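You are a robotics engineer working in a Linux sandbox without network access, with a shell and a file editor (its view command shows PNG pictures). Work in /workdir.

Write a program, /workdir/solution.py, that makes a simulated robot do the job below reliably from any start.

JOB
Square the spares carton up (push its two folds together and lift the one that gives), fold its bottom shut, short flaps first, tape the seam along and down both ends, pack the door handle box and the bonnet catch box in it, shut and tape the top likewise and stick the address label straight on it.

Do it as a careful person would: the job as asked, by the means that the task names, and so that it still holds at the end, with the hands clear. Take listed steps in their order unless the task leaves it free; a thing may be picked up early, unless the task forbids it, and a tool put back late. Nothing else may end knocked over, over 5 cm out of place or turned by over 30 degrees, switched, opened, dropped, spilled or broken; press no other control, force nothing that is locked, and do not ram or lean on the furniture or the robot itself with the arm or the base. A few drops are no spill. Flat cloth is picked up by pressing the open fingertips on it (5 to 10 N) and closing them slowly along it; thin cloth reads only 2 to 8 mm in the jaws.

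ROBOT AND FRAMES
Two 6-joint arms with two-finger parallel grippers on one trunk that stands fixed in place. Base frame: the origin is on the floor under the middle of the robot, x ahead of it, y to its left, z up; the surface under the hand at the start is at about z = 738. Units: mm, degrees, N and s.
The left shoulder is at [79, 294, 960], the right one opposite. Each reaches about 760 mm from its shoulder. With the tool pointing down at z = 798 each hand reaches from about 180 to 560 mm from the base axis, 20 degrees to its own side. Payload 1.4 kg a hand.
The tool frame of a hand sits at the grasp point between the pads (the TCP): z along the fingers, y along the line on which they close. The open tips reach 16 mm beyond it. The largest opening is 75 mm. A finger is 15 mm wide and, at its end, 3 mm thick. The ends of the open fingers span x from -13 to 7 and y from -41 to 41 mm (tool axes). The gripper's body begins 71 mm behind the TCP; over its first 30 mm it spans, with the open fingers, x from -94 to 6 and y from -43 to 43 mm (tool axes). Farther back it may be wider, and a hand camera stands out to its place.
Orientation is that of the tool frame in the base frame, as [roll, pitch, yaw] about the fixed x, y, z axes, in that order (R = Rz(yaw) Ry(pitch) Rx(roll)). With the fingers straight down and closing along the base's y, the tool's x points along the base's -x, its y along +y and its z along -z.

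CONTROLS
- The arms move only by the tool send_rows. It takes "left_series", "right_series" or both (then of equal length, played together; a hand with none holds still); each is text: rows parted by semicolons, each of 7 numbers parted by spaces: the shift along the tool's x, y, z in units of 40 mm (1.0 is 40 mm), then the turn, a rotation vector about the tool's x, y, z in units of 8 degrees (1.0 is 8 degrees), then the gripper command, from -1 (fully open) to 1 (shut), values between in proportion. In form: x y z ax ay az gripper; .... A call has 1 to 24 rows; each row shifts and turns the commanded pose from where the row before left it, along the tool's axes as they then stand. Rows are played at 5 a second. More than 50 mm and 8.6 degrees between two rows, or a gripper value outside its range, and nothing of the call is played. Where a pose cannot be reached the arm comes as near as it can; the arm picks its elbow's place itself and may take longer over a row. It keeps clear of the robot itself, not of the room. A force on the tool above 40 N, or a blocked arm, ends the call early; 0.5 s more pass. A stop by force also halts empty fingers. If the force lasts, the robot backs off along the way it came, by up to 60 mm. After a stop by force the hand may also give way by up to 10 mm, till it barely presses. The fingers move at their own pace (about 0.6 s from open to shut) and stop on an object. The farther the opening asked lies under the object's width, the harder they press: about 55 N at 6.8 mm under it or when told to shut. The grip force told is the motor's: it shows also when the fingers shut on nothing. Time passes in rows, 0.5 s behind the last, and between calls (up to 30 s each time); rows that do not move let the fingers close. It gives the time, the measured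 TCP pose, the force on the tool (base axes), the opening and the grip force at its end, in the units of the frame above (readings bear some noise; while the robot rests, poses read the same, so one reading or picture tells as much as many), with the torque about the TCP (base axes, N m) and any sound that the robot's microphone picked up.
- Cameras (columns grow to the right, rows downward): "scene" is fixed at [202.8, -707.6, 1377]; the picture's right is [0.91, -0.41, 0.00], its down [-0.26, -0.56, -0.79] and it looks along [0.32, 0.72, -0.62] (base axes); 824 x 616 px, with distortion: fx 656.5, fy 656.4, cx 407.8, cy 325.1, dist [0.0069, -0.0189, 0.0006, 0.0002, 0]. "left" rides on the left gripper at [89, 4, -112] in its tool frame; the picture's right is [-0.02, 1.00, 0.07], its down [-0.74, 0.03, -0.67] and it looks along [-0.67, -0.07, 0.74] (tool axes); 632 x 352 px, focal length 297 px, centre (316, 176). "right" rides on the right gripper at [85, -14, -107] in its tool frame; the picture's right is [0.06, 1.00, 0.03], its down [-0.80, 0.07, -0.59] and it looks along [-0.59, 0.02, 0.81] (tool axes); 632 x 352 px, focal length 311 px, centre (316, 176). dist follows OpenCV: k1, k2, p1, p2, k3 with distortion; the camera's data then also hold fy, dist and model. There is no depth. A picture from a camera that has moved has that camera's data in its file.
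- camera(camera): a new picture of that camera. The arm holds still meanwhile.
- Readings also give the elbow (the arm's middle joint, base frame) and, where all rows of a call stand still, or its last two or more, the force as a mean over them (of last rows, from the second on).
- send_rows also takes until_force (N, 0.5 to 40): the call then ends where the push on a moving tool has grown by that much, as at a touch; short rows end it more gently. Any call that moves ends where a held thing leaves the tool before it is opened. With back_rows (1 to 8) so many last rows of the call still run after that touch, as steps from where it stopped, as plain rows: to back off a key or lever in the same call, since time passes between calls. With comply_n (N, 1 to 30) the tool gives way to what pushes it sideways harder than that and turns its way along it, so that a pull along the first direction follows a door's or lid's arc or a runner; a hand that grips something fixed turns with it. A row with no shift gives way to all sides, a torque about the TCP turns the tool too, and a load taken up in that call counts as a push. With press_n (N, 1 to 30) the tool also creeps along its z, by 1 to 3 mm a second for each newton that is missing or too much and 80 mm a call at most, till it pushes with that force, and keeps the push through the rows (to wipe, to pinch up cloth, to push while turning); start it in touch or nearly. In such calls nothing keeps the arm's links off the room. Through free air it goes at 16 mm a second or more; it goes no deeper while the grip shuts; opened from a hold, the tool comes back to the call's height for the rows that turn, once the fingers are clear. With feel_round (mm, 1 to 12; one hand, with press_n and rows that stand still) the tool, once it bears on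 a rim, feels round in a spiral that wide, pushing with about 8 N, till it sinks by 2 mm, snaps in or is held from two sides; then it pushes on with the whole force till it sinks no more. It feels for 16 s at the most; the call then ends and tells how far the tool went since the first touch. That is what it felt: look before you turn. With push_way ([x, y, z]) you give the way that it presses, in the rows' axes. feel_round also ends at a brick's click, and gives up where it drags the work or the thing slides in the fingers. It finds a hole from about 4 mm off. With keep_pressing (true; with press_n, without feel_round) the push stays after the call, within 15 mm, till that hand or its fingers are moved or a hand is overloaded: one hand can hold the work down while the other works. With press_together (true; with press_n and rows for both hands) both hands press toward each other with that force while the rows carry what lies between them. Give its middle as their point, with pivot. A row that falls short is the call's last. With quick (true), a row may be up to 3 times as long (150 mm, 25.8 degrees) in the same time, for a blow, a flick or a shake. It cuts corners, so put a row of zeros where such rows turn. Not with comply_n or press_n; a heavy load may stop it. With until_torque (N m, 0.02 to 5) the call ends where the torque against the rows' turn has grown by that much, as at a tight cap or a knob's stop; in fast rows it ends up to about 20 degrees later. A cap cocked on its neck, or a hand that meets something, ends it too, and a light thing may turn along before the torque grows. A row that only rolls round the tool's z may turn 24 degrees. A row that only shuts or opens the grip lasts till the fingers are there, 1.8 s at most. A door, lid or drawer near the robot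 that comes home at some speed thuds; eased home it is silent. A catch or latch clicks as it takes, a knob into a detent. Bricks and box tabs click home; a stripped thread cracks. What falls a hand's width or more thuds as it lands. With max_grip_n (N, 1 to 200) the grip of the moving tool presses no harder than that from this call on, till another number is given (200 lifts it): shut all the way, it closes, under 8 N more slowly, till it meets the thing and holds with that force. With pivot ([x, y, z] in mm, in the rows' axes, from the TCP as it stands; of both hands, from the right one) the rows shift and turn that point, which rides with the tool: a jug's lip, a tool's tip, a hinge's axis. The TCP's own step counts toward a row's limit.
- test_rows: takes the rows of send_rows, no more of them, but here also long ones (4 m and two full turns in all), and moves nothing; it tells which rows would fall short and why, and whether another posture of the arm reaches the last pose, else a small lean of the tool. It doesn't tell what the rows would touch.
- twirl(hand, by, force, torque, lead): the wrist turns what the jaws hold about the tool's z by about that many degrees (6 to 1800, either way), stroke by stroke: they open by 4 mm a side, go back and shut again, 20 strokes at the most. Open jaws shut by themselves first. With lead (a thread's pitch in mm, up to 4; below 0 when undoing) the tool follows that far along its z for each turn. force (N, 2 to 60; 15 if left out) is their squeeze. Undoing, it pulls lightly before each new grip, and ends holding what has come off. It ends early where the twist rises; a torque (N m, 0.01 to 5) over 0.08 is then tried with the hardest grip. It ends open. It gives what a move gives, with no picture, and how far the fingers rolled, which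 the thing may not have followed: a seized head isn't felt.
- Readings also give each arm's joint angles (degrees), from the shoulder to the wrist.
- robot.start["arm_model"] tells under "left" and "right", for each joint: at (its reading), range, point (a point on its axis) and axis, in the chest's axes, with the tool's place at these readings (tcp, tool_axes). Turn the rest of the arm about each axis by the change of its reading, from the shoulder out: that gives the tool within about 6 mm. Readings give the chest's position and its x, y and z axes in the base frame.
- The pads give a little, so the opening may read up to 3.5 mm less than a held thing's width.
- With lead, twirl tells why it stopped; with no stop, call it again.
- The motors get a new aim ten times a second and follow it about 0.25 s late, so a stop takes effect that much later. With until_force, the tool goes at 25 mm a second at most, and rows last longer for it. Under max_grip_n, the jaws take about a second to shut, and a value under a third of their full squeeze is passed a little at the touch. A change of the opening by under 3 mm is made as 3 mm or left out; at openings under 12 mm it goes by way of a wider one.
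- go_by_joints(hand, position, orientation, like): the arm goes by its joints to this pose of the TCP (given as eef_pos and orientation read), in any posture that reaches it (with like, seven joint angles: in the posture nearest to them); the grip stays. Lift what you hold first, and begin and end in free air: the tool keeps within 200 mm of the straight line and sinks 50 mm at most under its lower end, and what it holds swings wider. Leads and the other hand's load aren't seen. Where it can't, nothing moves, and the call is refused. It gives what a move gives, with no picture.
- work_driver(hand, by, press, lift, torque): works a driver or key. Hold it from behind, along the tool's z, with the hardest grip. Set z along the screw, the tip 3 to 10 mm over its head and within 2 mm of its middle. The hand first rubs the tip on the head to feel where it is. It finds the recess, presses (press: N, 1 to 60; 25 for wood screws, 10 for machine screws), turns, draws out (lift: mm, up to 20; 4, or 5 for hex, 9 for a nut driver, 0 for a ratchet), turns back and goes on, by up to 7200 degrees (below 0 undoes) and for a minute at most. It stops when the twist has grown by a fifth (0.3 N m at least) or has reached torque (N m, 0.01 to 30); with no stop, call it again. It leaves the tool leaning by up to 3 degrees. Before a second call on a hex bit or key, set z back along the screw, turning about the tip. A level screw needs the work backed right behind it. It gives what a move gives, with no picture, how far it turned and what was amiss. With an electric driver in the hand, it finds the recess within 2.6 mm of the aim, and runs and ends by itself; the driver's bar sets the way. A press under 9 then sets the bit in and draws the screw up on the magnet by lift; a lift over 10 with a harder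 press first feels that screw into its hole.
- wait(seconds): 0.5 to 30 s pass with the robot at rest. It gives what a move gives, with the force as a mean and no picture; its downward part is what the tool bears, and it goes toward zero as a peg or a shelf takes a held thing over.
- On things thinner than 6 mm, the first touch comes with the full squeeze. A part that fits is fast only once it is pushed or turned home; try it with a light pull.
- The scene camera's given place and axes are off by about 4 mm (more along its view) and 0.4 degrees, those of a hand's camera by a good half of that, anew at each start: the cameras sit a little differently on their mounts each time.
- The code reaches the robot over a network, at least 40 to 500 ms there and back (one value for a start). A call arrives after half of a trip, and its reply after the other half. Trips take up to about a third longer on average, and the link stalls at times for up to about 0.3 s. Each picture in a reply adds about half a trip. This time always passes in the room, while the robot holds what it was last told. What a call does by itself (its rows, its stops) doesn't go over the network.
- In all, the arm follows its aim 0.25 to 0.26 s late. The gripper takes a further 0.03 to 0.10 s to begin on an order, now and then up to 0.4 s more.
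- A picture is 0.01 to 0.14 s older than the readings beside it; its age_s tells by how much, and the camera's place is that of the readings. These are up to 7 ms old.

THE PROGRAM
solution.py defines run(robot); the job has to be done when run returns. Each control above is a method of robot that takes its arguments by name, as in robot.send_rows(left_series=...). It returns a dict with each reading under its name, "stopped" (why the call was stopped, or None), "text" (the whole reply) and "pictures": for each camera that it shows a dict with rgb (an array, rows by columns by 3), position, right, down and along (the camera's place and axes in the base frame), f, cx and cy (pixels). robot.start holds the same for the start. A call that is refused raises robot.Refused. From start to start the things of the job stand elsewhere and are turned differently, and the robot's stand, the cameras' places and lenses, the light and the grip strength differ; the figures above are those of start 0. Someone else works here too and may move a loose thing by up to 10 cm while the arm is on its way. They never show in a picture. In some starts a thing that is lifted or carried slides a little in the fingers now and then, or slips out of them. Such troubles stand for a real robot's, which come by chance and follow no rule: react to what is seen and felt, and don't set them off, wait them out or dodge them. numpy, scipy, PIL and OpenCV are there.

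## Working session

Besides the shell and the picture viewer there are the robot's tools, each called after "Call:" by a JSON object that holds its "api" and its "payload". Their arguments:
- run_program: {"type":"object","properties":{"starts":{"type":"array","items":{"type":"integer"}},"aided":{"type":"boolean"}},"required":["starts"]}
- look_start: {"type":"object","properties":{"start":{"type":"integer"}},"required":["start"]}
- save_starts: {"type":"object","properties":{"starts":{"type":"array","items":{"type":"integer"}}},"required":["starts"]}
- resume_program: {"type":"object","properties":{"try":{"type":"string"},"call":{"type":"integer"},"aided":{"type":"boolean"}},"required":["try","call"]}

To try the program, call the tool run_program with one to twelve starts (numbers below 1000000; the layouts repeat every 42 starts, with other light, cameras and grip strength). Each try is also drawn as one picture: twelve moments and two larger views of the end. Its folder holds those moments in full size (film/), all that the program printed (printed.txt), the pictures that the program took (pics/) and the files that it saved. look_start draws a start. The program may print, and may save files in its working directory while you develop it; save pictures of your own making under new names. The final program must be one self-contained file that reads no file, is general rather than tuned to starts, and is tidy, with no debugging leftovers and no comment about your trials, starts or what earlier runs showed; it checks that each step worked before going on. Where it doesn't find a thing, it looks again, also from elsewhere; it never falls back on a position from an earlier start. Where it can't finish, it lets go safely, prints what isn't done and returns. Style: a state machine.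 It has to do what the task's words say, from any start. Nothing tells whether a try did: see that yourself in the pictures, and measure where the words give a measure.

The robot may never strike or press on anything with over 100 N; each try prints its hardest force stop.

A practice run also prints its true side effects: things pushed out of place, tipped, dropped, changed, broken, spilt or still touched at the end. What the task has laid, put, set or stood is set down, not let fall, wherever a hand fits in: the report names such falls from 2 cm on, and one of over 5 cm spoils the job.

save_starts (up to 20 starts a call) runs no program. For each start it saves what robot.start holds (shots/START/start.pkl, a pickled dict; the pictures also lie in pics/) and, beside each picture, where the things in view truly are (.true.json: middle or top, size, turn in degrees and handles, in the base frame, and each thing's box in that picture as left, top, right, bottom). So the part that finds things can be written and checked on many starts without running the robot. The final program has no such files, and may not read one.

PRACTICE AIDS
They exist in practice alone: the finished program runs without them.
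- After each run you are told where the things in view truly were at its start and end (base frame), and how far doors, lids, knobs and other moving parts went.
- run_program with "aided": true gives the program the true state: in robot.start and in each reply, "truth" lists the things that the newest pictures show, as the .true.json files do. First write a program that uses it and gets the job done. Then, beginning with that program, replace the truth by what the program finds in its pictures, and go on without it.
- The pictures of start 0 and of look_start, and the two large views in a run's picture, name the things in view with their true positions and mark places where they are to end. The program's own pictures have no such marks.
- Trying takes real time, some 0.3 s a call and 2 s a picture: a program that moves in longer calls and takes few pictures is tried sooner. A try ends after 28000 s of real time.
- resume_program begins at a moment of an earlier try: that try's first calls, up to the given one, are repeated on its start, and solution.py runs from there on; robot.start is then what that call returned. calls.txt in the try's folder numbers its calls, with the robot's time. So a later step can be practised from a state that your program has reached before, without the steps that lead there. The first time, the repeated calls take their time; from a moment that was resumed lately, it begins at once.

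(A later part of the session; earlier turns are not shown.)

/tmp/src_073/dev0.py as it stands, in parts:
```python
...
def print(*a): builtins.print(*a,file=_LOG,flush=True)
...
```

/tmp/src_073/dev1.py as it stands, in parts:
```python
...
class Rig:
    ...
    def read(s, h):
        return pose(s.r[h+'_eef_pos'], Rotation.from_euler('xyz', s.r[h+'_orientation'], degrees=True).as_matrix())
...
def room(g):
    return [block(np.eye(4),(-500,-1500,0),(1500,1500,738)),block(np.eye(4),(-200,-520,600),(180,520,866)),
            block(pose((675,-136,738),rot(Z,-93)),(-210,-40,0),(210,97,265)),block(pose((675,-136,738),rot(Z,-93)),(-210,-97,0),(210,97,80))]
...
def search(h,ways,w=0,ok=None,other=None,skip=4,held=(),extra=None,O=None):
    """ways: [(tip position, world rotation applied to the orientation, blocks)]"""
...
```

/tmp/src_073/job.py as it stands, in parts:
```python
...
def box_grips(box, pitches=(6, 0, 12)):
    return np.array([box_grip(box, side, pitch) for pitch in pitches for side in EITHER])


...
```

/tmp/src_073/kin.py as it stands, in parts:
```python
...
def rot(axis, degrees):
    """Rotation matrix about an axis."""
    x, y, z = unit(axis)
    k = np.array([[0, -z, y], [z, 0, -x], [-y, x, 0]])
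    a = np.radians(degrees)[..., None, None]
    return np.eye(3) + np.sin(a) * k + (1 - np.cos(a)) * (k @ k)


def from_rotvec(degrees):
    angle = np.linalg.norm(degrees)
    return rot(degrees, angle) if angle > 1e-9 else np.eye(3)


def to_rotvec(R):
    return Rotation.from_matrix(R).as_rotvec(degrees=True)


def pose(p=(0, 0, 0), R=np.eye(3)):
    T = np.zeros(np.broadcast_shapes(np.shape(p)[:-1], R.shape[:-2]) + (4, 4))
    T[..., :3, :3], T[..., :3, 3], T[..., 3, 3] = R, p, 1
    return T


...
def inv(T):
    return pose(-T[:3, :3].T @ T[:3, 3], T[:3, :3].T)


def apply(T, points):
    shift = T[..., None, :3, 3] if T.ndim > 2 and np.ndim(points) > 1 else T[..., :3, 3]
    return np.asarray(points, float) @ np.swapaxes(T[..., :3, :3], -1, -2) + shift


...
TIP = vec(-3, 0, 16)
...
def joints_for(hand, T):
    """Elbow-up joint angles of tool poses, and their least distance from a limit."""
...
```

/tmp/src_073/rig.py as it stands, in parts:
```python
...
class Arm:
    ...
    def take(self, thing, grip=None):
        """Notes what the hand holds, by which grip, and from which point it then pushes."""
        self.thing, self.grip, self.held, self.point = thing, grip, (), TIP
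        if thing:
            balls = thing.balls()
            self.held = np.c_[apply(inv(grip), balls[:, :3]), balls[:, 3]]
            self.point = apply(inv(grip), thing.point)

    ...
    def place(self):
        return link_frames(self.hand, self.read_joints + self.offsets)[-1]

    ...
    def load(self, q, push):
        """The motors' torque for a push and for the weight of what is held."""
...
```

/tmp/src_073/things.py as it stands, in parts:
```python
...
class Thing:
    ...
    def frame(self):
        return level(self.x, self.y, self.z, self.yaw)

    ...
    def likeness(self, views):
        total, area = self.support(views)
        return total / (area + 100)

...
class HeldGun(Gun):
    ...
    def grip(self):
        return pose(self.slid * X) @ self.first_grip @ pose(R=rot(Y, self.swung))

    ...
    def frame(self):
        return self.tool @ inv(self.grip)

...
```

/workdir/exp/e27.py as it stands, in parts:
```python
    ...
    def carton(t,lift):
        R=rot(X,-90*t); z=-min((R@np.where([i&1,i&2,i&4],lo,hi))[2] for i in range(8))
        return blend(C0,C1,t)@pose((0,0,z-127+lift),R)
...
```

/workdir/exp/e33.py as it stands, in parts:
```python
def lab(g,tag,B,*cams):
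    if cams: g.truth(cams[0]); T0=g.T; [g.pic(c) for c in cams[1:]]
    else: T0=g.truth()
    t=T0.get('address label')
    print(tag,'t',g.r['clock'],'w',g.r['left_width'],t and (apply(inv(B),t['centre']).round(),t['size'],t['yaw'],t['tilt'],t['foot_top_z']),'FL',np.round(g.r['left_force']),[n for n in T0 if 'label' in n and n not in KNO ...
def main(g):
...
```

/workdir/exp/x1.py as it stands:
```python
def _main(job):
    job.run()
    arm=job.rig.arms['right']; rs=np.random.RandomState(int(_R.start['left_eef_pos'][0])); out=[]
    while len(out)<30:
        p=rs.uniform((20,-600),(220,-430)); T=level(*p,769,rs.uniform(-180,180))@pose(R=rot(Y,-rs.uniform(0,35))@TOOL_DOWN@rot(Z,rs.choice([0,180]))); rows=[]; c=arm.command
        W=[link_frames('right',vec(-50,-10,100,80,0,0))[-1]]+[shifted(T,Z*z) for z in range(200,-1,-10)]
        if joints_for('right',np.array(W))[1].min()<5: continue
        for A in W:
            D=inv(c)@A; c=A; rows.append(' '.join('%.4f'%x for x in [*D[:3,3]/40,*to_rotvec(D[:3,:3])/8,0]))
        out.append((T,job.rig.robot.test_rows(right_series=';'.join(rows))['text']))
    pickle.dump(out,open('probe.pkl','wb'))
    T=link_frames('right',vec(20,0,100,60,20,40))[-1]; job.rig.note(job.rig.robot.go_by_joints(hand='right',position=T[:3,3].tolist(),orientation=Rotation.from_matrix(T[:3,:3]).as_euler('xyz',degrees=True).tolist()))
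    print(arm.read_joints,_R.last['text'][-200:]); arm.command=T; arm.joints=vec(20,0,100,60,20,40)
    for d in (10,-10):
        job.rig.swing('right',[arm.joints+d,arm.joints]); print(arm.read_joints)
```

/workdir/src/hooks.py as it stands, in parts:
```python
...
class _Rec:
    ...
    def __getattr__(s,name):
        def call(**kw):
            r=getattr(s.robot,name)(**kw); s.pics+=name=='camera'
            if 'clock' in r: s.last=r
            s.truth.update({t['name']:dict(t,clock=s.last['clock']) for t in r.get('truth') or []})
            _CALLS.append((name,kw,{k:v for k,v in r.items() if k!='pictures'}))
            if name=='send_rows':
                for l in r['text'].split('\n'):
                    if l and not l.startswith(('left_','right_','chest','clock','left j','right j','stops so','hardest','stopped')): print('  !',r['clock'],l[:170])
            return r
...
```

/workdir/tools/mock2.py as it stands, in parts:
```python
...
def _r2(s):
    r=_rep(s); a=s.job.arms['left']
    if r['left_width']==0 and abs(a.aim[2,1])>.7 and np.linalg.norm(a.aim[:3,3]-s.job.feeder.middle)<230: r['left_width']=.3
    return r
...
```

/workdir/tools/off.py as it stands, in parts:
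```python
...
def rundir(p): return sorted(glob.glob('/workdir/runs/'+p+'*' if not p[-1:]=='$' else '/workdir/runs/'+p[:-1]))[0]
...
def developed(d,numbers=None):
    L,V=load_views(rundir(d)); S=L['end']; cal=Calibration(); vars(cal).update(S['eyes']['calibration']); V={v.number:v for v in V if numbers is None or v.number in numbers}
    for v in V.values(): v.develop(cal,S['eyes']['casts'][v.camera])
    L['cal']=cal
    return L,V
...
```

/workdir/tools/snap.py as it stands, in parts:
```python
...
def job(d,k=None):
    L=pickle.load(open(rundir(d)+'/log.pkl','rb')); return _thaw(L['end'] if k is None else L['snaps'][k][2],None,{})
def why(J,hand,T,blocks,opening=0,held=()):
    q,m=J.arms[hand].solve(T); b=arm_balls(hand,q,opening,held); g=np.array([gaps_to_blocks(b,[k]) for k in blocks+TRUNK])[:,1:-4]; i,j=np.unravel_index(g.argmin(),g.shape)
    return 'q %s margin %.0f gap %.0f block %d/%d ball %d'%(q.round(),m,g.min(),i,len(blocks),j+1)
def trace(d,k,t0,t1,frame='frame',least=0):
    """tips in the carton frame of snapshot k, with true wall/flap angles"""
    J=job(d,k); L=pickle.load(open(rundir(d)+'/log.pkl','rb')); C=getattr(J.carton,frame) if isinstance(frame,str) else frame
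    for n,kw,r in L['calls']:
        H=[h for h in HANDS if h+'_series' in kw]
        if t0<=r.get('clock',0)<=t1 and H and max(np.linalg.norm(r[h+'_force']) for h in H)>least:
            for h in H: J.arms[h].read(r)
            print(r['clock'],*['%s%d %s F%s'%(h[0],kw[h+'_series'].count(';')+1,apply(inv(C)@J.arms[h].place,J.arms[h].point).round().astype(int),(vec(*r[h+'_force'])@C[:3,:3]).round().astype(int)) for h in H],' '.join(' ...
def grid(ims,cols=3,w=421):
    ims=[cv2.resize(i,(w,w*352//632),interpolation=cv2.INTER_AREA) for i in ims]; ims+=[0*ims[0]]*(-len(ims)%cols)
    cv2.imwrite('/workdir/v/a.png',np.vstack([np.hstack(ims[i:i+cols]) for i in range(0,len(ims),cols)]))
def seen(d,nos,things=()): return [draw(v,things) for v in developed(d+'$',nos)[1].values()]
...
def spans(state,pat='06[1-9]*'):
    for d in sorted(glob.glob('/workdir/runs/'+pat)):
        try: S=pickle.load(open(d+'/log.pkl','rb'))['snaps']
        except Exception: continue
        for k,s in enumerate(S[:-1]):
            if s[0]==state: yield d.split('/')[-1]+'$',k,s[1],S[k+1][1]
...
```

```bash
cd /workdir && grep -h "out of reach, app" runs/073*/out.txt | cut -c1-330; tail -n 12 runs/073_start36/out.txt | cut -c1-150; cat > /tmp/d.py <<'EOF'
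exec(open('/workdir/tools/snap.py').read())
for d,t in (('073_start38$',729.8),('073_start38$',1971.2),('073_start36$',1103.8),('073_start2$',861.3)):
    L=pickle.load(open(rundir(d)+'/log.pkl','rb'))
    i=[i for i,c in enumerate(L['calls']) if c[2].get('clock')==t][0]
    h='left' if '2$' in d else 'right'
    print(d)
    for n,kw,r in L['calls'][i-2:i+1]:
        s=kw.get(h+'_series','')
        print(' ',r['clock'],s.count(';')+1,s.split(';')[-1],r[h+'_joint angles'],r[h+'_force'],r[h+'_width'])
    print([l for l in r['text'].split('\n') if 'reach' in l])
EOF
python3 /tmp/d.py
```

```text
  ! 861.3 left hand out of reach, approached as far as the arm can: row 9 (row 9: joint 4 at its end (1 is at the shoulder); short by 5.0 mm and 0.0 degrees)
  ! 1103.8 right hand out of reach, approached as far as the arm can: row 1 (row 1: the arm can't take that pose from this posture; short by 0.0 mm and 4.0 degrees)
  ! 2461.2 right hand out of reach, approached as far as the arm can: row 1 (row 1: the arm can't take that pose from this posture; short by 0.0 mm and 5.0 degrees)
  ! 729.8 right hand out of reach, approached as far as the arm can: row 1 (row 1: the arm can't take that pose from this posture; short by 0.0 mm and 4.0 degrees)
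  ! 1971.2 right hand out of reach, approached as far as the arm can: row 1 (row 1: the arm can't take that pose from this posture; short by 0.0 mm and 4.0 degrees)
34 check_label t2390 cpu328
  see carton #174 (379 -232 -41) err [-2  3  2] -1.0 skew 93/92 rblf 93/90 102/90 102/90 102/90 0.48
  label #174 at [-6. 30.] yaw -3.4 like 0.95
35 clear t2416 cpu335
  see tape g #175 (463 -693 17) err [2 8 0] 0.7  0.70
  see tape g #176 (467 -691 17) err [ 6 10  0] 0.8  0.70
  see tape g #176 (465 -692 17) err [ 5 10  0] 0.8  0.69
  ! 2461.2 right hand out of reach, approached as far as the arm can: row 1 (row 1: the arm can't take that pose from this posture; short by 0.0 mm an
clear: a pose was out of reach
36 recover t2463 cpu337
Not done: put the tape gun back
peak MB 751
073_start38$
  724.2 1 0.11426 0.03617 0.09578 -0.00184 0.04042 0.06262 1.00000 [-49.7, 39.4, 0.0, 99.9, 29.8, 65.8, -69.6] [-0.4, -2.4, -4.4] 21.8
  727.9 15  0.06339 0.04375 0.03570 -0.03762 0.06475 0.02509 1.00000 [-50.0, 41.5, 0.0, 100.2, 28.6, 67.6, -69.4] [-0.2, -0.1, 0.7] 21.8
  729.8 1 0.00000 0.00000 0.00000 0.00000 0.00000 0.00000 -0.12000 [-50.0, 41.4, 0.0, 100.2, 28.3, 67.3, -69.5] [0.0, 0.5, 0.6] 41.8
["right hand out of reach, approached as far as the arm can: row 1 (row 1: the arm can't take that pose from this posture; short by 0.0 mm and 4.0 degrees)"]
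073_start38$
  1965.3 1 0.02617 -0.03059 0.06924 0.04404 0.02381 0.04237 1.00000 [-60.4, 40.9, 0.0, 108.5, 24.2, 63.9, 99.7] [-1.6, 1.0, -3.4] 21.8
  1969.3 17  -0.05605 -0.02841 0.04611 0.02838 -0.06480 0.01925 1.00000 [-60.3, 43.3, 0.0, 108.4, 22.6, 65.3, 99.9] [-0.2, 0.2, 1.3] 21.8
  1971.2 1 0.00000 0.00000 0.00000 0.00000 0.00000 0.00000 -0.12000 [-60.3, 43.3, 0.0, 108.4, 22.5, 65.0, 99.6] [0.5, 0.6, -0.3] 41.8
["right hand out of reach, approached as far as the arm can: row 1 (row 1: the arm can't take that pose from this posture; short by 0.0 mm and 4.0 degrees)"]
073_start36$
  1096.7 1 -0.10600 -0.01995 0.13013 -0.00811 0.04142 0.06165 1.00000 [-60.8, 70.6, 0.0, 46.7, 53.9, 65.5, 102.6] [-0.5, 0.8, -3.6] 21.8
  1101.7 20  -0.05419 -0.02781 0.05249 0.02888 -0.05746 0.01810 1.00000 [-60.8, 71.9, 0.0, 48.1, 52.3, 66.9, 102.8] [0.8, -3.0, 0.4] 21.8
  1103.8 1 0.00000 0.00000 0.00000 0.00000 0.00000 0.00000 -0.12000 [-61.0, 71.9, 0.0, 48.0, 52.2, 66.7, 102.7] [-0.4, -0.8, 0.0] 41.8
["right hand out of reach, approached as far as the arm can: row 1 (row 1: the arm can't take that pose from this posture; short by 0.0 mm and 4.0 degrees)"]
073_start2$
  854.9 1  [48.6, 14.3, 0.0, 104.2, 27.6, 91.7, 6.1] [-2.3, 2.1, 21.2] 69.3
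  858.7 15  -0.05131 -0.00712 -0.27390 -0.00056 0.00149 0.00029 -0.86667 [49.2, 7.9, 0.0, 101.5, 33.4, 92.1, 6.5] [1.3, -0.3, -1.1] 69.6
  861.3 9  0.80680 0.10014 -0.39773 -0.04114 0.20288 -0.14078 -0.86667 [32.6, -36.8, 0.0, 106.6, 87.7, 88.0, 0.5] [-0.5, 0.1, 0.2] 69.6
['left hand out of reach, approached as far as the arm can: row 9 (row 9: joint 4 at its end (1 is at the shoulder); short by 5.0 mm and 0.0 degrees)']
```

```bash
cd /workdir && cat > /tmp/d.py <<'EOF'
exec(open('/workdir/tools/snap.py').read())
def cmds(d,k,h):
    L=pickle.load(open(rundir(d)+'/log.pkl','rb')); J=job(d,k); T=J.arms[h].command; t0=L['snaps'][k][1]
    for n,kw,r in L['calls']:
        if r.get('clock',0)>t0+.01 and h+'_series' in kw:
            for row in kw[h+'_series'].split(';'):
                v=np.array(row.split(),float); T=T@pose(v[:3]*40,from_rotvec(v[3:6]*8))
            J.arms[h].read(r); yield r,T,J.arms[h].reading
for d,k,t in (('073_start38$',9,729.8),('073_start36$',10,1103.8)):
    for r,T,R in cmds(d,k,'right'):
        if t-12<r['clock']<=t: D=inv(T)@R; print(r['clock'],D[:3,3],to_rotvec(D[:3,:3]),joints_for('right',T)[0]-joints_for('right',R)[0],r['right_moment'],r['right_width'])
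L=pickle.load(open(rundir('073_start21$')+'/log.pkl','rb'))
trace('073_start21$',6,425,455,'top')
EOF
python3 /tmp/d.py
```

```text
719.4 [28.7  4.   3.9] [-0.4  5.8  0.6] [-0.1 -1.5 -0.7 -3.5  1.2  0.2] [0.03, 0.31, -0.02] 21.8
721.7 [13.4  9.4  4.9] [-1.6  3.1  0.8] [-0.1 -0.8 -0.8 -1.2  2.4  0.3] [-0.19, 0.29, -0.02] 21.8
723.4 [12.1  7.7  2.6] [-1.4  3.   0.6] [-0.  -0.8 -0.2 -1.6  2.3  0.5] [-0.22, 0.25, -0.02] 21.8
724.2 [11.4  8.2  3. ] [-1.4  3.   0.3] [-0.2 -0.7 -0.4 -1.4  2.3  0.6] [-0.17, 0.3, -0.01] 21.8
727.9 [-12.7 -11.7  -7.1] [ 1.8 -2.6 -1.7] [ 0.1  0.9  1.   0.8 -1.8  0.8] [0.12, -0.47, -0.05] 21.8
729.8 [-14.5 -12.8  -7.3] [ 2. -3. -2.] [ 0.   1.   1.   1.1 -2.1  0.9] [-0.04, 0.02, -0.05] 41.8
1093.7 [-19.7  -7.2  13.1] [ 1.6 -5.2  0.5] [-0.2 -1.3  0.2 -1.8  4.8  0.6] [-0.15, 0.27, 0.0] 21.8
1095.5 [-20.7  -8.6  12.9] [ 1.8 -5.3  0.8] [-0.1 -1.5  0.5 -2.2  4.8  0.6] [-0.17, 0.29, 0.0] 21.8
1096.7 [-20.1  -7.4  12.8] [ 1.6 -5.   0.8] [-0.1 -1.6  0.8 -2.2  4.6  0.5] [-0.13, 0.26, 0.01] 21.8
1101.7 [ 13.2   6.9 -12. ] [-1.6  2.6 -1.6] [-0.1  1.   0.6  0.9 -2.2  0.6] [0.09, -0.38, 0.02] 21.8
1103.8 [ 13.    7.4 -12.7] [-1.7  3.  -1.7] [ 0.1  0.9  0.8  0.8 -2.5  0.9] [0.01, 0.02, -0.02] 41.8
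427.1 l24 [-142  -37   -4] F[0 0 3] lb-79 rb-9 lw87 bb-3  T[-11  -1]
428.3 l3 [-134  -37  -22] F[-2  0  3] lb-95 rb-8 lw87 bb-3  T[-11  -1]
429.3 r1 [118 -33  38] F[ 0  0 -1] lb-95 lw87 bb-3  T[-11  -1]
430.9 l5 [-134  -37  -22] F[-1 -1  2] r5 [ 99 -37  54] F[0 1 1] lb-95 lw87 bb-3  T[-11  -1]
433.2 l8 [-124  -35  -18] F[-4  0  2] r8 [ 74 -34  58] F[ 4 -1  2] lb-94 lw81 bb-3 lt8  T[-14  -1]
434.4 l3 [-125  -35  -17] F[-4  1  4] r3 [ 68 -29  54] F[ 7 -1  6] lb-93 lw78 bb-3 lt12 ft-2  T[-14  -1]
435.2 l1 [-125  -35  -17] F[-4 -1  3] r1 [ 67 -29  54] F[6 0 7] lb-93 rb2 lw78 bb-3 lt12 ft-2  T[-14  -1]
436.0 l1 [-122  -35  -15] F[-5 -2  2] r1 [ 67 -29  54] F[4 1 4] lb-92 lw78 bb-3 lt12 ft-2  T[-14  -1]
437.2 l3 [-122  -36  -14] F[-4 -1  5] r3 [ 62 -25  46] F[ 9  0 11] rb4 lb-91 lw71 bb-3 lt18 ft-6  T[-12  -2]
438.1 l1 [-122  -36  -13] F[-6 -1  5] r1 [ 58 -26  47] F[ 7 -2  6] rb3 lb-90 lw70 bb-3 lt18 ft-5  T[-12  -2]
438.9 l1 [-121  -36  -13] F[-6 -1  4] r1 [ 58 -26  47] F[8 0 8] rb3 lb-90 lw70 bb-3 lt18 ft-5  T[-11  -2]
440.7 l5 [-124  -38  -12] F[-3 -1  6] r5 [ 59 -29  27] F[6 0 7] lb-90 lw64 bb-3 lt22 ft-10 bt-4  T[-9 -2]
441.9 l19 [-127  -36   -8] F[0 1 5] lb-78 lw67 bb-3 lt18 ft-5 bt-3  T[-11  -2]
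443.9 l1 [-127  -36   -8] F[0 0 4] lb-78 lw67 bb-3 lt18 ft-5 bt-3  T[-11  -2]
446.1 l8 [-150  -39   51] F[ 1  1 -1] lb-54 lw73 bb-3 lt8  
447.7 r1 [ 72 -31  39] F[0 0 0] lb-54 lw73 bb-3 lt8  
449.8 r7 [ 87 -41 105] F[0 1 0] lb-54 lw73 bb-3 lt8  
452.3 l5 [-77 -37 134] F[-1 -1 -1] lb-54 bb-3 lw73 lt8  
```

```bash
cd /workdir && cat >> tools/snap.py <<'EOF'
def cmds(d,k,h):
    L=pickle.load(open(rundir(d)+'/log.pkl','rb')); J=job(d,k); T=J.arms[h].command; t0=L['snaps'][k][1]
    for n,kw,r in L['calls']:
        if r.get('clock',0)>t0+.01 and n=='go_by_joints' and kw['hand']==h: T=pose(kw['position'],Rotation.from_euler('xyz',kw['orientation'],degrees=True).as_matrix())
        if r.get('clock',0)>t0+.01 and h+'_series' in kw:
            for row in kw[h+'_series'].split(';'):
                v=np.array(row.split(),float); T=T@pose(v[:3]*40,from_rotvec(v[3:6]*8))
            J.arms[h].read(r); yield r,T,J.arms[h].reading
EOF
cat > /tmp/d.py <<'EOF'
exec(open('/workdir/tools/snap.py').read())
for d,k in (('073_start6$',8),('073_start33$',8)):
    C=list(cmds(d,k,'right'))
    for i in range(1,len(C)-3):
        if 20<C[i-1][0]['right_width']<23 and 40<C[i][0]['right_width']<43:
            for r,T,R in C[i-1:i+3]: D=inv(T)@R; print(r['clock'],D[:3,3],to_rotvec(D[:3,:3]),r['right_moment'],r['right_width'])
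            print()
trace('073_start21$',6,392,427.5,'top')
EOF
python3 /tmp/d.py | cut -c1-170; sed -n '/5 stand_up/,/7 recover/p' runs/073_start21/out.txt | cut -c1-150; grep -n "^def folding_way" -B6 -A32 src/ways.py
```

```text
686.9 [ -8.6 -11.5 -13.8] [ 1.9 -1.5  0.2] [0.06, 0.22, -0.05] 21.8
687.9 [-6.  -7.6 -8.8] [ 1.5 -0.8  0.1] [0.0, 0.01, -0.03] 41.9
689.9 [-0.5  3.   4.6] [-0.7  0.6  0.2] [-0.01, 0.02, 0.01] 41.9
694.3 [-2.8 -0.5  4.8] [-0.  -0.5  0.1] [0.0, 0.0, -0.01] 41.9

838.9 [ 9.3  4.4 -6.2] [-1.1  2.8 -0.7] [0.28, -0.38, 0.06] 21.8
839.9 [ 3.2  2.4 -3.2] [-0.5  0.8 -0.4] [0.01, -0.01, 0.02] 41.9
842.0 [-2.1 -1.2  8.1] [ 0.6 -0.1  0.4] [-0.01, -0.01, 0.01] 41.9
844.5 [-1.7 -0.3  7. ] [ 0.3 -0.1  0.3] [0.0, -0.01, 0.01] 74.9

1621.5 [11.5  3.  -7.1] [-0.4  2.2 -0.8] [0.17, -0.24, 0.04] 21.8
1622.5 [ 6.3  2.8 -5.3] [-0.4  0.7 -0.7] [0.02, 0.0, 0.01] 41.9
1624.5 [-2.4 -1.7  8.5] [ 0.8 -0.2  0.4] [-0.02, 0.01, 0.01] 41.9
1626.8 [-0.9 -0.7  6.4] [ 0.5 -0.2  0.4] [0.05, 0.01, -0.01] 74.9

1814.8 [-12.   -7.3  -9.4] [ 0.9 -1.7  0.2] [0.69, 0.26, -0.09] 21.8
1816.0 [-7.2 -3.7 -3.9] [ 0.2 -0.7  0.4] [0.05, 0.01, 0.01] 41.9
1818.0 [-3.4  2.2  9.1] [-0.8  0.1 -0.2] [-0.01, -0.01, 0.0] 41.9
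1821.1 [-5.5 -0.5  2.9] [-0.5 -0.4 -0.4] [0.03, -0.04, -0.02] 41.9

985.3 [ 11.8   4.4 -10.2] [-1.8  3.2 -1.7] [-0.18, -0.66, 0.07] 21.8
986.3 [ 3.2 -0.5 -5.4] [-0.4  1.  -0.6] [0.0, -0.01, -0.01] 41.8
988.3 [-2.6 -2.7  1. ] [ 0.4 -0.1  0.3] [0.0, -0.01, 0.0] 41.8
990.8 [-1.6 -2.9  0.6] [ 0.4 -0.1  0.1] [-0.01, 0.0, 0.01] 74.9

1853.1 [ 11.9   5.4 -13.9] [-1.7  2.9 -1.5] [0.01, 0.02, 0.02] 21.8
1854.1 [ 3.9  1.2 -7.4] [-0.6  0.8 -0.5] [-0.03, -0.07, -0.01] 41.8
1856.1 [-2.  -3.6  1.3] [ 0.4 -0.3  0.4] [0.0, -0.02, -0.01] 41.8
1858.3 [-1.4 -2.5 -0.3] [ 0.1 -0.2  0.3] [0.03, 0.0, -0.02] 74.9

2042.4 [-21.4  -6.3  -9. ] [ 1.  -3.7 -2.2] [-0.31, -0.57, -0.04] 21.8
2043.4 [-15.  -3. -10.] [ 0.5 -2.3 -1.3] [0.0, -0.04, 0.06] 41.8
2045.4 [ 2.3  1.8 -0.8] [-0.2  0.3  0.2] [-0.01, 0.03, 0.01] 41.8
2049.9 [ 3.   1.4 -3.2] [ 0.1 -0.2  0.4] [-0.01, -0.02, -0.01] 41.8

393.5 l1 [-53 -36 134] F[1 0 0] r1 [ 84 -43 139] F[ 0 -1  0] bb-3 lw88  
398.1 l19 [-108  -35   89] F[0 1 0] lw88 bb-3  
400.9 r11 [109 -32  93] F[ 0 -1  0] lw88 bb-3  
403.3 l9 [-120  -34   35] F[0 0 1] r9 [108 -30  41] F[0 1 0] lw88 bb-3  
404.9 l1 [-117  -34   36] F[0 0 0] r1 [106 -31  39] F[-1  0  0] lb-7 rb-10 lw89 bb-3  T[-9 -1]
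406.1 l1 [-118  -34   36] F[-1  0 -1] rb-6 lw89 bb-3  T[-7 -1]
407.8 l5 [-103  -37   53] F[-1  0  0] r5 [108 -31  39] F[ 0 -1  1] rb-6 lw89 bb-3  T[-7 -2]
410.2 l9 [-79 -39  48] F[-4  0  2] r9 [108 -32  38] F[ 5  2 -1] rb-7 lb12 lw88 bb-3  T[-8 -1]
411.2 l2 [-78 -39  48] F[-5  0  2] r2 [107 -32  38] F[ 5  0 -1] rb-7 lb14 lw88 bb-3  T[-8 -1]
412.1 l1 [-76 -38  48] F[-6 -1  1] r1 [105 -30  38] F[ 5  1 -2] rb-7 lb19 lw88 bb-3  T[-8 -1]
412.9 l1 [-72 -36  50] F[-6  0  1] r1 [103 -29  38] F[5 1 0] rb-7 lb25 lw88 bb-3  T[-8 -1]
414.1 l3 [-63 -39  40] F[-6  0  1] r3 [104 -30  38] F[ 7  0 -1] rb-8 lb38 lw87 bb-3  T[-9 -1]
415.3 l3 [-54 -40  30] F[-7 -3  1] r3 [105 -31  38] F[6 1 0] rb-10 lb49 lw87 bb-3  T[-11  -1]
416.1 l1 [-52 -40  29] F[-5 -1  1] r1 [105 -31  38] F[6 0 0] rb-10 lb53 lw87 bb-3  T[-11  -1]
417.2 l1 [-36 -37  33] F[-4 -1  2] r1 [ 95 -31  38] F[ 5 -1 -1] rb-12 lb68 bb-3 lw87  T[-11  -1]
421.6 l19 [-54 -41 -35] F[ 2 -1  2] r19 [108 -32  39] F[-3  0  0] rb-10 lw87 lb-3 bb-3  T[-11  -2]
427.1 l24 [-142  -37   -4] F[0 0 3] lb-79 rb-9 lw87 bb-3  T[-11  -1]
5 stand_up t345 cpu47
  see carton #64 (365 -67 -83) err [0 0 1] -0.9 skew 89/88 rblf 0/-0 -6/-3 0/0 3/0 0.92
  see carton #64 (378 -70 -83) err [ 13  -3 -48] -0.6 skew 92/88 rblf -3/-0 -9/-3 0/0 9/0 0.24 NOT FOUND
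6 fold_short t392 cpu61
fold_short: stopped in row 2 (right hand): the held thing left the tool; the commanded pose is now the measured one
7 recover t443 cpu62
118-
119-def flap_push(angle, rest, force):
120-    """The push, in the hinge's frame, that bends a flap from its rest to an angle."""
121-    return -force * np.clip((angle - rest + 4) / 24, 0, 1) * rot(X, min(angle, 130)) @ Y
122-
123-
124:def folding_way(carton, hand, side, tilt, lean):
125-    """The jaws come down over an upright short flap, or else beside its wall. The outer finger
126-    pushes the flap far into the carton; then the hand goes back, and down beside the wall."""
127-    def beside(*places):
128-        return [touch(hinge, stance(side, tilt, lean), (36 * side, *place)) for place in places]
129-
130-    hinge, rest, askew = carton.hinge(hand), getattr(carton, hand), tilt * (hand == "left")
131-    held = hinge @ flap_grip(36 * side, side, lean, -askew, 62)
132-    inward = -0.7 * askew * hinge[:3, 1]
133-    way = [shifted(held, inward + 52 * Z), shifted(held, inward), held]
134-    if rest > UPRIGHT:
135-        way = beside((40, 90), (40, -18), (24, -18))
136-    for a, force in ((-8, 0), (20, 5), (35, 5), (50, 5), (70, 5), (90, 5), (115, 5), (135, 5), (148, 6),
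137-                     (120, 3), (90, 0), (50, 0), (10, 0)):
138-        point = rot(X, a) @ (36 * side, 5, 56) - rot(X, -tilt) @ Y * FOLDING_OPENING / 2
139-        way.append(touch(hinge, stance(side, tilt, np.interp(a, (0, 90), (lean, 3 * side))), point,
140-                         flap_push(a, rest, force)))
141-    return way + beside((40, 50), (40, -18), (24, -18))
142-
143-
144-FOLDING = (EITHER, (16, 21), (0, 12, -12, 24, -24))
145-FOLDING_OPENING, UPRIGHT = 36, 20
146-
147-
148-def creasing_way(hinge, rest, backs, side, lean):
149-    """One hand pushes a long flap in, while the other backs the opposite wall."""
150-    path = [((0, 30, 55),)] + [(rot(X, a) @ (0, 7, 55), flap_push(a, rest, 9.5 if a == 90 else 6.5))
151-                               for a in (0, 20, 35, 50, 62, 75, 90)]
152-    path += [((0, -50, 30),), ((0, -30, 55),), ((0, 30, 55),)]
153-    if backs:
154-        path = [((0, max(point[1], 7), -15),) for point, *_ in path]
155-    return [touch(hinge, stance(side, 35, lean), *station) for station in path]
156-
```

```bash
cd /workdir && sed -n '/^10 tape/,$p' runs/073_start2/out.txt | cut -c1-130; cat > /tmp/d.py <<'EOF'
exec(open('/workdir/tools/snap.py').read())
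trace('073_start2$',15,1030,1135,'top')
EOF
python3 /tmp/d.py | sed 's/[lrbf]b9[01] *//g' | cut -c1-110; grep -n "^def taping_way" -A52 src/ways.py
```

```text
10 tape t788 cpu103
  see carton #83 (412 -98 -45) err [-1  3  0] -0.3 skew 91/90 rblf 84/87 54/52 93/90 51/53 0.78
  sight #84 slid -5 swung -0.2 support 246
  ! 837.5 heard: rip
  ! 840.3 heard: rip
  ! 842.3 heard: rip
  ! 852.0 heard: rip
  ! 853.4 heard: rip
  ! 854.9 heard: rip
  ! 861.3 left hand out of reach, approached as far as the arm can: row 9 (row 9: joint 4 at its end (1 is at the shoulder); short
tape: a pose was out of reach
11 recover t863 cpu111
  ! 875.4 heard: snap
  see carton #87 (411 -99 -45) err [-2  2  0] -0.8 skew 91/90 rblf 93/90 87/90 96/90 87/90 0.97
  see carton #87 (389 -120 -43) err [-25 -19 -48] 0.5 skew 92/90 rblf 114/90 93/90 111/90 90/90 0.90
12 check_tape t908 cpu118
  see carton #90 (411 -99 -45) err [-2  2  0] -0.6 skew 91/90 rblf 93/90 84/90 96/90 93/90 0.97
  tape #92 [3. 3. 1. 5. 4.] top min 4 nan 0 [24. 25. 22. 20. 17.]
check_tape: the tape does not cover the seam
13 recover t930 cpu122
  see carton #95 (411 -99 -45) err [-2  2  0] -0.6 skew 91/90 rblf 96/90 105/90 102/90 96/90 0.97
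  see carton #95 (391 -121 -42) err [-23 -20 -48] 2.3 skew 90/90 rblf 111/90 87/90 111/90 93/90 0.90
14 take_gun t957 cpu130
  see tape g #96 (487 -521 38) err [1 7 0] 1.0  0.66
  see tape g #97 (487 -521 38) err [1 7 0] 0.8  0.53
  see tape g #97 (487 -521 38) err [1 7 0] 0.8  0.58
15 tape t994 cpu134
  see carton #99 (412 -99 -45) err [-2  2  0] -0.9 skew 91/90 rblf 93/90 90/90 96/90 93/90 0.90
  sight #100 slid -1 swung 0.4 support 256
  ! 1038.7 heard: rip
  ! 1041.5 heard: rip
  ! 1050.2 heard: rip
  ! 1053.2 heard: rip
  ! 1054.5 heard: rip
  ! 1055.9 heard: rip
  ! 1065.0 heard: rip
  ! 1066.3 heard: rip
  ! 1067.7 heard: rip
  ! 1069.3 heard: rip
  ! 1070.8 heard: rip
  ! 1072.2 heard: rip
tape: the right hand has strayed from its way
16 recover t1095 cpu139
recover: the right hand finds no free way
17 recover t1134 cpu163
Not done: tape the bottom; pack the door handle box; pack the bonnet catch box; fold the top; tape the top; stick the label on str
peak MB 728
1032.4 r12 [149  -2 -14] F[ 0  0 -4] lw90 
1034.2 r5 [135  -3 -51] F[ 1  0 -4] lw90 
1036.4 r7 [120  -2 -53] F[ 2  0 -4] lw90 
1038.7 r8 [116  -3 -53] F[ 5  0 -2] lw90 rip 
1040.1 r3 [116  -4 -37] F[ 4  0 -5] lw90 
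1041.5 r3 [116  -5 -17] F[ 3  0 -5] lw90 rip 
1043.4 r6 [107   1  -3] F[ 1  0 -3] lw90 
1045.2 r5 [101  -4   0] F[ 0  0 -5] lw90 
1046.4 r2 [104  -3  19] F[ 0 -1 -4] lw90 
1048.0 r4 [ 98 -11   7] F[ 0  0 -4] lw90 
1050.2 r7 [ 93 -14  -1] F[2 0 2] lw90 rip 
1051.8 r4 [90 -7 -2] F[1 0 4] lw90 
1053.2 r3 [70 -7 -2] F[1 0 6] lw90 rip 
1054.5 r3 [48 -5 -2] F[2 1 5] lw90 rip 
1055.9 r3 [27 -5 -2] F[2 0 4] lw90 rip 
1059.7 l15 [-89   2  47] F[0 1 1] lw90 
1062.4 l9 [-392   62  138] F[ 0  1 -1] lw90  
1063.4 r1 [26 -5 -2] F[1 0 3] lw90  
1065.0 r4 [ 3 -6 -2] F[1 0 3] lw90 rip 
1066.3 r3 [-17  -4  -1] F[1 1 5] lw90 rip 
1067.7 r3 [-35  -6  -1] F[0 0 3] lw90 rip 
1069.3 r4 [-50  -3   0] F[0 0 2] lw90 rip 
1070.8 r4 [-69   0   1] F[1 0 2] lw90 rip 
1072.2 r3 [-89   2   1] F[1 0 2] lw90 rip 
1073.6 l1 [-394   62  137] F[ 0 -1  0] lw90 
1078.2 l16 [-17  47  24] F[1 0 1] lw90  
1082.6 l18 [-14  50  -1] F[-2  0 17] lw90  
1084.0 r3 [-110    4   -8] F[ 0  0 -3] lw90  
1085.4 r3 [-105    0   -1] F[ 1  0 -4] lw90  
1086.6 r2 [-111   -2    5] F[ 1 -1 -4] lw90  
1087.9 r3 [-112   -4   -1] F[-1  1 -3] lw90  
1089.7 r5 [-101   -6   -1] F[-4  1  0] lw90  
1091.1 r3 [-100   -2   -1] F[-7  0  3] lw90  
1092.2 r2 [-99   5  -2] F[-10   0  10] lw90  
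1093.7 r3 [-97  13  -4] F[-11   0  16] lw90  
1096.7 l5 [-13  49   4] F[2 1 0] lw90 
1099.1 l8 [-13  49  73] F[ 0 -1  0] lw90 
1102.4 r7 [-51 -43 -69] F[ 2 -1 -5] lw90 
1104.8 r8 [-69 -80 -13] F[ 1 -1 -4] lw90 
1116.7 l12 [-393   60  136] F[0 1 0] lw90 
208:def taping_way(top, grip, path):
209-    """Stations for the roller: along the seam, height, the handle's slope, and the push."""
210-    way = []
211-    for along, up, slope, push in path:
212-        turn = axes(-Y, X * cos(slope) - Z * sin(slope))
213-        inward = -Z if up > 10 else -np.sign(along) * top[:3, 0]
214-        way.append((top @ pose(vec(along, 0, up) - turn @ Gun.point, turn) @ grip, push * inward))
215-    return way
216-
217-
218-TAPE_APPROACH = [(150, 70, 75, 0), (150, -20, 84, 0), (135, -51, 87, 0)]
219-TAPE_UP = [(121, -51, 87, 2), (121, -51, 87, 5), (121, -35, 87, 5), (121, -18, 87, 4.5),
220-           (121, -6, 86, 2.5), (119, 7, 84, 1), (107, 17, 84, 0.2), (100, 12.5, 85, 2),
221-           (94, 12.5, 85, 7), *[(along, 12.5, 85, 9) for along in (82, 64, 46, 28)]]
222-TAPE_ALONG = [(28 - 19 * i, 12.5, 85 - 7.5 * i, 9 - i / 3) for i in range(7)]
223-TAPE_DOWN = [(-95, 12.5, 39, 4), (-104, 12.5, 39, 1.5), (-117, 10.5, 39, 0.2), (-122, -8, 39, 1),
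224-             (-121, -14, 39, 3.5), *[(-121, up, 39, 5) for up in (-27, -39, -51)]]
225-TAPE_CUT = [(-121, -52, 52, 5), (-123, -53, 61, 5), (-126, -54, 70, 5)]
226-TAPE_LEAVE = [(-150, -57, 60, 0), (-156, -20, 52, 0)]
227-
228-
229-def shutting_way(top, lean):
230-    """The open fingers press both long flaps down near the left end."""
231-    return [touch(top, rot(Y, -lean) @ TOOL_DOWN, (along, 0, up), -Z * down) for along, up, down in (
232-        (-65, 100, 0), (-65, 45, 0), (-65, 35, 8), (-65, 15, 14), (-65, 0, 16), (-70, 10, 0),
233-        (-90, 50, 0))]
234-
235-
236-SHUTTING = [(40, 34, 28)]
237-
238-
239-def pressing_way(top, point, force, bearing, tilt, roll):
240-    """Shut fingers come down on a point of the top."""
241-    turn = stance(1, tilt, twist=bearing) @ rot(Z, roll)
242-    return [touch(top, turn, (*point, up), -Z * down) for up, down in ((28, 0), (3, 0), (3, force))]
243-
244-
245-PRESSING = (range(0, 360, 15), (25, 40, 55, 65), range(0, 360, 45))
246-
247-
248-def steadying_way(top, *option):
249-    return pressing_way(top, (-15, 45), 15, *option)
250-
251-
252-def label_grip(side, pitch, slant):
253-    """A hand that holds the label by its free end, in a frame there with y along the label."""
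254-    return pose((0, 2, 0), rot(Z, slant) @ rot(X, -pitch) @ axes(Y, side * X))
255-
256-
257-def peeling_way(feeder, grip):
258-    """The tips pass over and under the label's free end; shut, they draw it back and up."""
259-    at = feeder.frame @ pose(feeder.label_end) @ grip
260-    back, raised = -unit(at[:3, 2] * (1, 1, 0)), -TIP[2] * at[2, 2] * Z
```

```bash
cd /workdir && cat > /tmp/d.py <<'EOF'
exec(open('/workdir/tools/snap.py').read())
import re
for d,k,t0,t1 in [*spans('tape','068*'),*spans('tape','07[23]*')]:
    J=job(d,k+1); J0=job(d,k); L=pickle.load(open(rundir(d)+'/log.pkl','rb'))
    o=open(rundir(d)+'/out.txt').read().split('\n%d tape '%k)[1]; m=re.search(r'slid (\S+) swung (\S+) support (\S+)',o)
    if not m: continue
    sl,sw,su=map(float,m.groups()); a=J0.arms['right']; a.take(J0.gun,pose(sl*X)@a.grip@pose(R=rot(Y,sw))); C=J.carton.top
    P=[]
    for n,kw,r in L['calls']:
        if t0<=r.get('clock',0)<=t1 and 'right_series' in kw:
            a.read(r); P.append((*apply(inv(C)@a.place,a.point),'rip' in str(r.get('heard')),'snap' in str(r.get('heard'))))
    P=np.array(P); R=P[P[:,3]>0]
    if not len(R): continue
    f=lambda m:R[m,:3].mean(0).round().astype(int) if m.any() else None
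    print(d[:-1],k,sl,sw,su,'far',f((R[:,0]>100)&(R[:,2]<-15)),'top',f((R[:,0]<80)&(R[:,0]>20)),f((R[:,0]<-60)&(R[:,0]>-95)),'near',f((R[:,0]<-100)&(R[:,2]<-20)),'snap',P[P[:,4]>0,:3].round().astype(int).tolist())
EOF
python3 /tmp/d.py | sed 's/  */ /g'
```

```text
068_start3 14 12.0 1.3 486.0 far [118 -3 -37] top [48 -3 7] [-83 -1 8] near [-115 -1 -38] snap [[-116, -1, -55]]
068_start3 29 4.0 0.7 244.0 far [116 -1 -37] top [48 -5 -1] [-79 0 2] near [-111 -3 -39] snap [[-113, -1, -56]]
068_start5 12 8.0 0.7 453.0 far [118 -2 -38] top [48 -4 7] [-82 -2 10] near [-114 -2 -37] snap [[-115, 0, -53]]
068_start5 29 9.0 0.7 630.0 far [116 -1 -38] top [48 -4 7] [-82 0 10] near [-116 -1 -43] snap [[-116, 1, -53]]
072_start15 10 2.0 -0.2 497.0 far [115 -3 -37] top [48 -3 0] [-78 1 5] near [-110 -2 -38] snap [[-112, 1, -53]]
072_start15 23 3.0 1.3 558.0 far [115 -1 -38] top [48 -4 1] [-76 -1 5] near [-112 -3 -38] snap [[-113, -1, -54]]
072_start22 9 15.0 1.6 662.0 far [114 -3 -30] top [47 -3 12] [-77 -2 13] near [-121 -1 -32] snap [[-122, 0, -53]]
072_start22 28 13.0 2.5 603.0 far [113 -2 -46] top [47 -4 10] [-75 -1 11] near [-120 -2 -38] snap [[-120, -1, -51], [-122, 0, -52]]
073_start10 16 15.0 0.4 1042.0 far [114 -3 -37] top [52 -2 9] [-78 -2 10] near [-119 -2 -37] snap [[-121, 0, -52]]
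073_start2 10 -5.0 -0.2 246.0 far [116 -3 -37] top [48 -4 -6] None near None snap []
073_start2 15 -1.0 0.4 256.0 far [116 -2 -36] top [48 -4 -3] [-78 2 0] near None snap []
073_start24 10 4.0 2.2 996.0 far [116 -2 -38] top [49 -3 2] [-77 1 5] near [-111 -3 -38] snap [[-113, 0, -54]]
073_start33 9 2.0 -1.1 501.0 far [115 -2 -38] top [49 -3 3] [-82 -1 6] near [-113 -3 -38] snap [[-115, 1, -54]]
073_start33 22 8.0 1.6 508.0 far [115 -1 -38] top [48 -4 4] [-76 -1 7] near [-114 -2 -43] snap [[-115, 1, -54]]
073_start36 10 9.0 -0.2 352.0 far [113 -4 -38] top [22 -6 9] [-84 -1 10] near [-116 -3 -32] snap [[-117, -1, -53]]
073_start36 29 7.0 -0.2 410.0 far [113 -1 -37] top [48 -4 5] [-77 0 7] near [-115 -3 -39] snap [[-117, -3, -52]]
073_start38 12 3.0 0.4 360.0 far [114 -3 -38] top [48 -4 0] [-79 0 3] near [-110 -3 -39] snap [[-112, 0, -53]]
073_start38 29 11.0 0.7 461.0 far [114 -2 -39] top [48 -3 4] [-77 -1 5] near [-115 -3 -38] snap [[-116, -2, -53]]
073_start6 10 5.0 0.4 351.0 far [116 -3 -37] top [50 -3 5] [-79 -1 8] near [-111 -2 -37] snap [[-113, 0, -54]]
073_start6 25 12.0 1.9 403.0 far [116 -2 -38] top [49 -4 9] [-77 -2 10] near [-116 -1 -43] snap [[-116, 0, -53]]
```

```bash
cd /workdir && cat > /tmp/d.py <<'EOF'
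exec(open('/workdir/tools/snap.py').read())
J=job('073_start4$',11); ims=seen('073_start4',[97,98],[J.gun])
J=job('073_start24$',30); ims+=seen('073_start24',[128,129],[J.boxes[1]])
J=job('073_start10$',15); ims+=seen('073_start10',[100],[J.gun])
J=job('073_start36$',5); ims+=seen('073_start36',[59,60,61],[])
J=job('073_start36$',6); ims+=seen('073_start36',[63],[])
grid(ims)
EOF
python3 /tmp/d.py; sed -n '/^18 /,$p' runs/073_start24/out.txt | cut -c1-100 | head -32; sed -n '/^20 /,$p' runs/073_start10/out.txt | cut -c1-110
```

```text
18 pack t1281 cpu173
  see bonnet #116 (568 251 -33) err [ 2 -8  0] -2.4  0.33
19 arrange t1287 cpu173
  see bonnet #117 (568 250 -33) err [ 1 -9  0] -2.3  0.34
20 pack t1296 cpu178
  see bonnet #118 (568 251 -34) err [ 1 -9  0] -3.1  0.34
21 arrange t1300 cpu179
  see bonnet #119 (568 252 -33) err [ 1 -8  0] -2.5  0.33
22 pack t1308 cpu184
  see bonnet #120 (567 253 -33) err [ 0 -7  0] -2.8  0.33
23 arrange t1312 cpu184
  see bonnet #121 (568 251 -34) err [ 1 -8  0] -3.5  0.34
24 pack t1321 cpu189
  see bonnet #122 (568 252 -33) err [ 1 -7  0] -2.1  0.33
25 arrange t1325 cpu189
  see bonnet #123 (568 252 -32) err [ 1 -7  0] -1.7  0.33
26 pack t1334 cpu194
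  see bonnet #124 (569 253 -32) err [ 2 -7  0] -1.1  0.33
27 arrange t1338 cpu195
  see bonnet #125 (568 253 -32) err [ 1 -7  0] -1.8  0.34
28 pack t1346 cpu200
  see bonnet #126 (569 252 -32) err [ 2 -8  0] -1.4  0.34
29 arrange t1350 cpu200
  see bonnet #127 (569 251 -31) err [ 2 -8  0] -1.0  0.33
  see bonnet #128 (553 263 -35) err [-13   4   0] -4.1  0.29
arrange: the bonnet catch box is no longer where it was
30 recover t1368 cpu205
  see carton #131 (440 -232 -74) err [ 0 -6  3] -0.1 skew 94/92 rblf 0/-0 6/1 0/-0 0/-0 0.76
  see carton #131 (485 -224 -74) err [45  3 26] 0.7 skew 84/92 rblf 0/-0 -15/1 0/-0 -3/-0 0.76
31 pack t1404 cpu222
  see bonnet #132 (566 255 -30) err [-1 -4  0] 0.8  0.28
32 arrange t1411 cpu222
20 pack t1275 cpu233
  see door h #120 (581 180 110) err [ 7 -4  0] -1.5  0.28
21 arrange t1280 cpu233
  see carton #123 (349 -228 -51) err [-7  5  3] -1.7 skew 92/92 rblf 6/1 3/1 3/1 3/1 0.98
  see door h #124 (581 180 110) err [ 7 -5  0] -1.6  0.30
  see door h #125 (567 184 113) err [ 7 -1  0] -1.4  0.39
  see door h #126 (547 186 118) err [ 6 -1  0] -1.8  0.37
  see door h #127 (548 182 118) err [ 7 -5  0] -1.4  0.44
  see door h #127 (547 184 118) err [ 7 -3  0] -1.7  0.43
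arrange: the door handle box is not in the jaws as it should be
22 recover t1383 cpu245
  see carton #130 (349 -228 -51) err [-7  5  3] -2.2 skew 93/92 rblf 3/1 3/1 3/1 3/1 0.97
  see carton #130 (384 -201 -51) err [28 32 26] -2.1 skew 89/92 rblf -18/1 -6/1 3/1 15/1 0.94
23 pack t1409 cpu253
  see door h #131 (577 200 120) err [ 8 -2  1] -1.6  0.37
24 arrange t1415 cpu254
  see door h #132 (576 201 119) err [ 7 -2  1] -2.7  0.45
  see door h #133 (563 175 126) err [5 0 0] -2.3  0.37
  see door h #134 (565 171 126) err [ 7 -4  0] -2.1  0.43
  see door h #134 (563 174 126) err [ 5 -1  0] -2.2  0.42
arrange: stopped in row 1 (left hand): the force on the tool passed its limit at 43 N (the readings are from a
25 recover t1460 cpu260
Not done: pack the door handle box; pack the bonnet catch box; fold the top; tape the top; stick the label on 
peak MB 680
```

View /workdir/v/a.png

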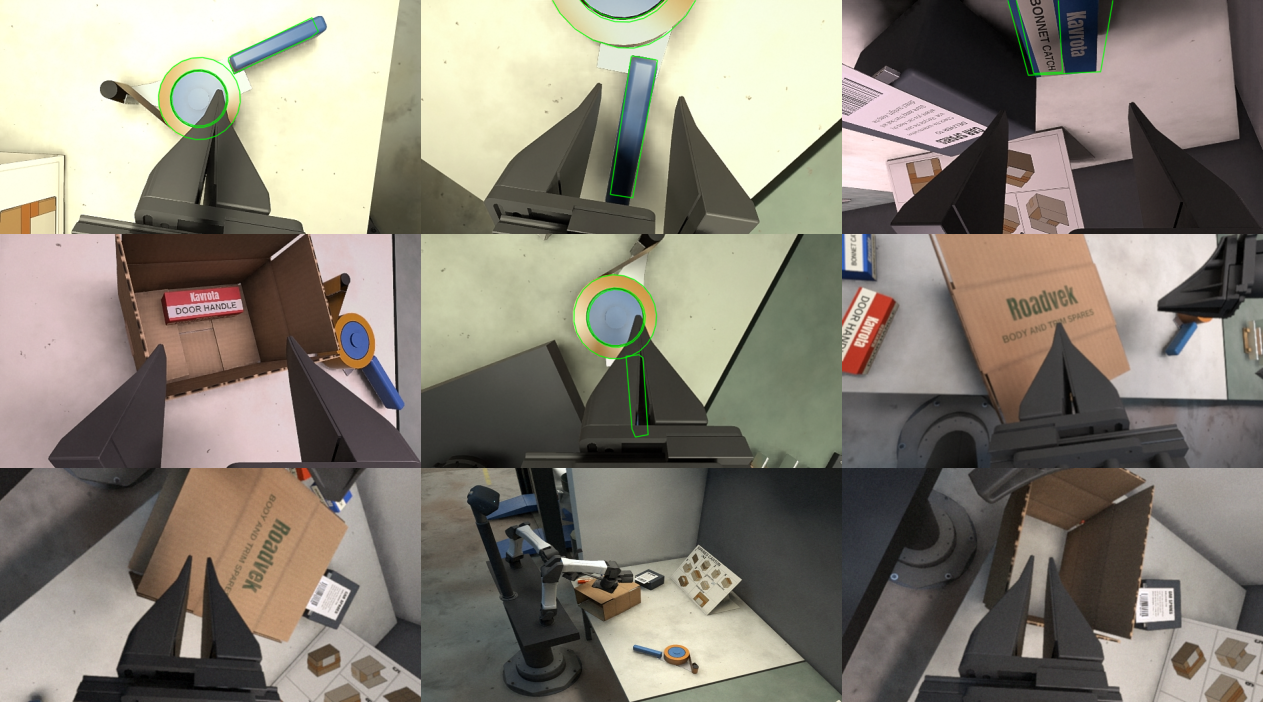

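```bash
cd /workdir && cat > /tmp/d.py <<'EOF'
exec(open('/workdir/tools/snap.py').read())
J=job('073_start10$',25); box=J.boxes[0]
print([ (b.x,b.y,b.yaw) for b in J.boxes])
L=pickle.load(open(rundir('073_start10$')+'/log.pkl','rb'))
for n,kw,r in L['calls']:
    if (1325<=r.get('clock',0)<=1384 or 1450<r.get('clock',0)<1462) and n=='send_rows':
        a=J.arms['left']; a.read(r)
        print(r['clock'],apply(a.place,TIP).round(),a.place[:3,2].round(1),r['left_force'],r['left_width'],[(t['name'][0],np.round(t['middle']).astype(int).tolist(),t.get('turn')) for t in r.get('truth') or [] if 'box' in t['name']])
J=job('073_start24$',21); box=J.boxes[1]
for g,p in zip(box_grips(box,(0,15,30,45)),np.repeat((0,15,30,45),2)): print(p,why(J,'left',box.frame@g,J.room(box),75))
for nm,f in (('36',66),('36',0)):
    J=job('073_start36$',6); V=list(developed('073_start36$',[62,63,64])[1].values()); J.carton.front=f; print(J.carton.likeness(V),[round(J.carton.likeness([v]),2) for v in V])
EOF
python3 /tmp/d.py | sed 's/  */ /g' | cut -c1-170; grep -n "    def fit" -A16 src/things.py | sed -n '18,70p'
```

```text
[(np.float64(562.7553184209931), np.float64(173.97950995571156), np.float64(126.38676457308793)), (np.float64(500.0), np.float64(60.0), -100.0)]
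--
439:    def fit(self, views):
440-        def merit(skew):
441-            self.open_to(skew)
442-            return self.support(views)[0]
443-
444-        if self.lying:
445-            self.open_to(max((2.0, 30.0, 55.0, 85.0), key=merit))
446-        self.refine(views, x=15, y=15, yaw=6)
447-        if self.skew >= 20:
448-            for _ in range(2):
449-                self.read_flaps(views)
450-                self.refine(views, x=5, y=5, yaw=3, skew=4)
451-        if self.lying and not 20 <= self.skew < 150:
452-            self.skew = 2.0
453-            self.set_flaps(0.0, self.lower)
454-            self.refine(views, x=5, y=5, yaw=3)
455-Traceback (most recent call last):
  File "/tmp/d.py", line 8, in <module>
    print(r['clock'],apply(a.place,TIP).round(),a.place[:3,2].round(1),r['left_force'],r['left_width'],[(t['name'][0],np.round(t['middle']).astype(int).tolist(),t.get('turn')) for t in r.get('truth') or [] if 'box' in t['name']])
                                                                                                                               ~^^^^^^^^^^
KeyError: 'middle'
```

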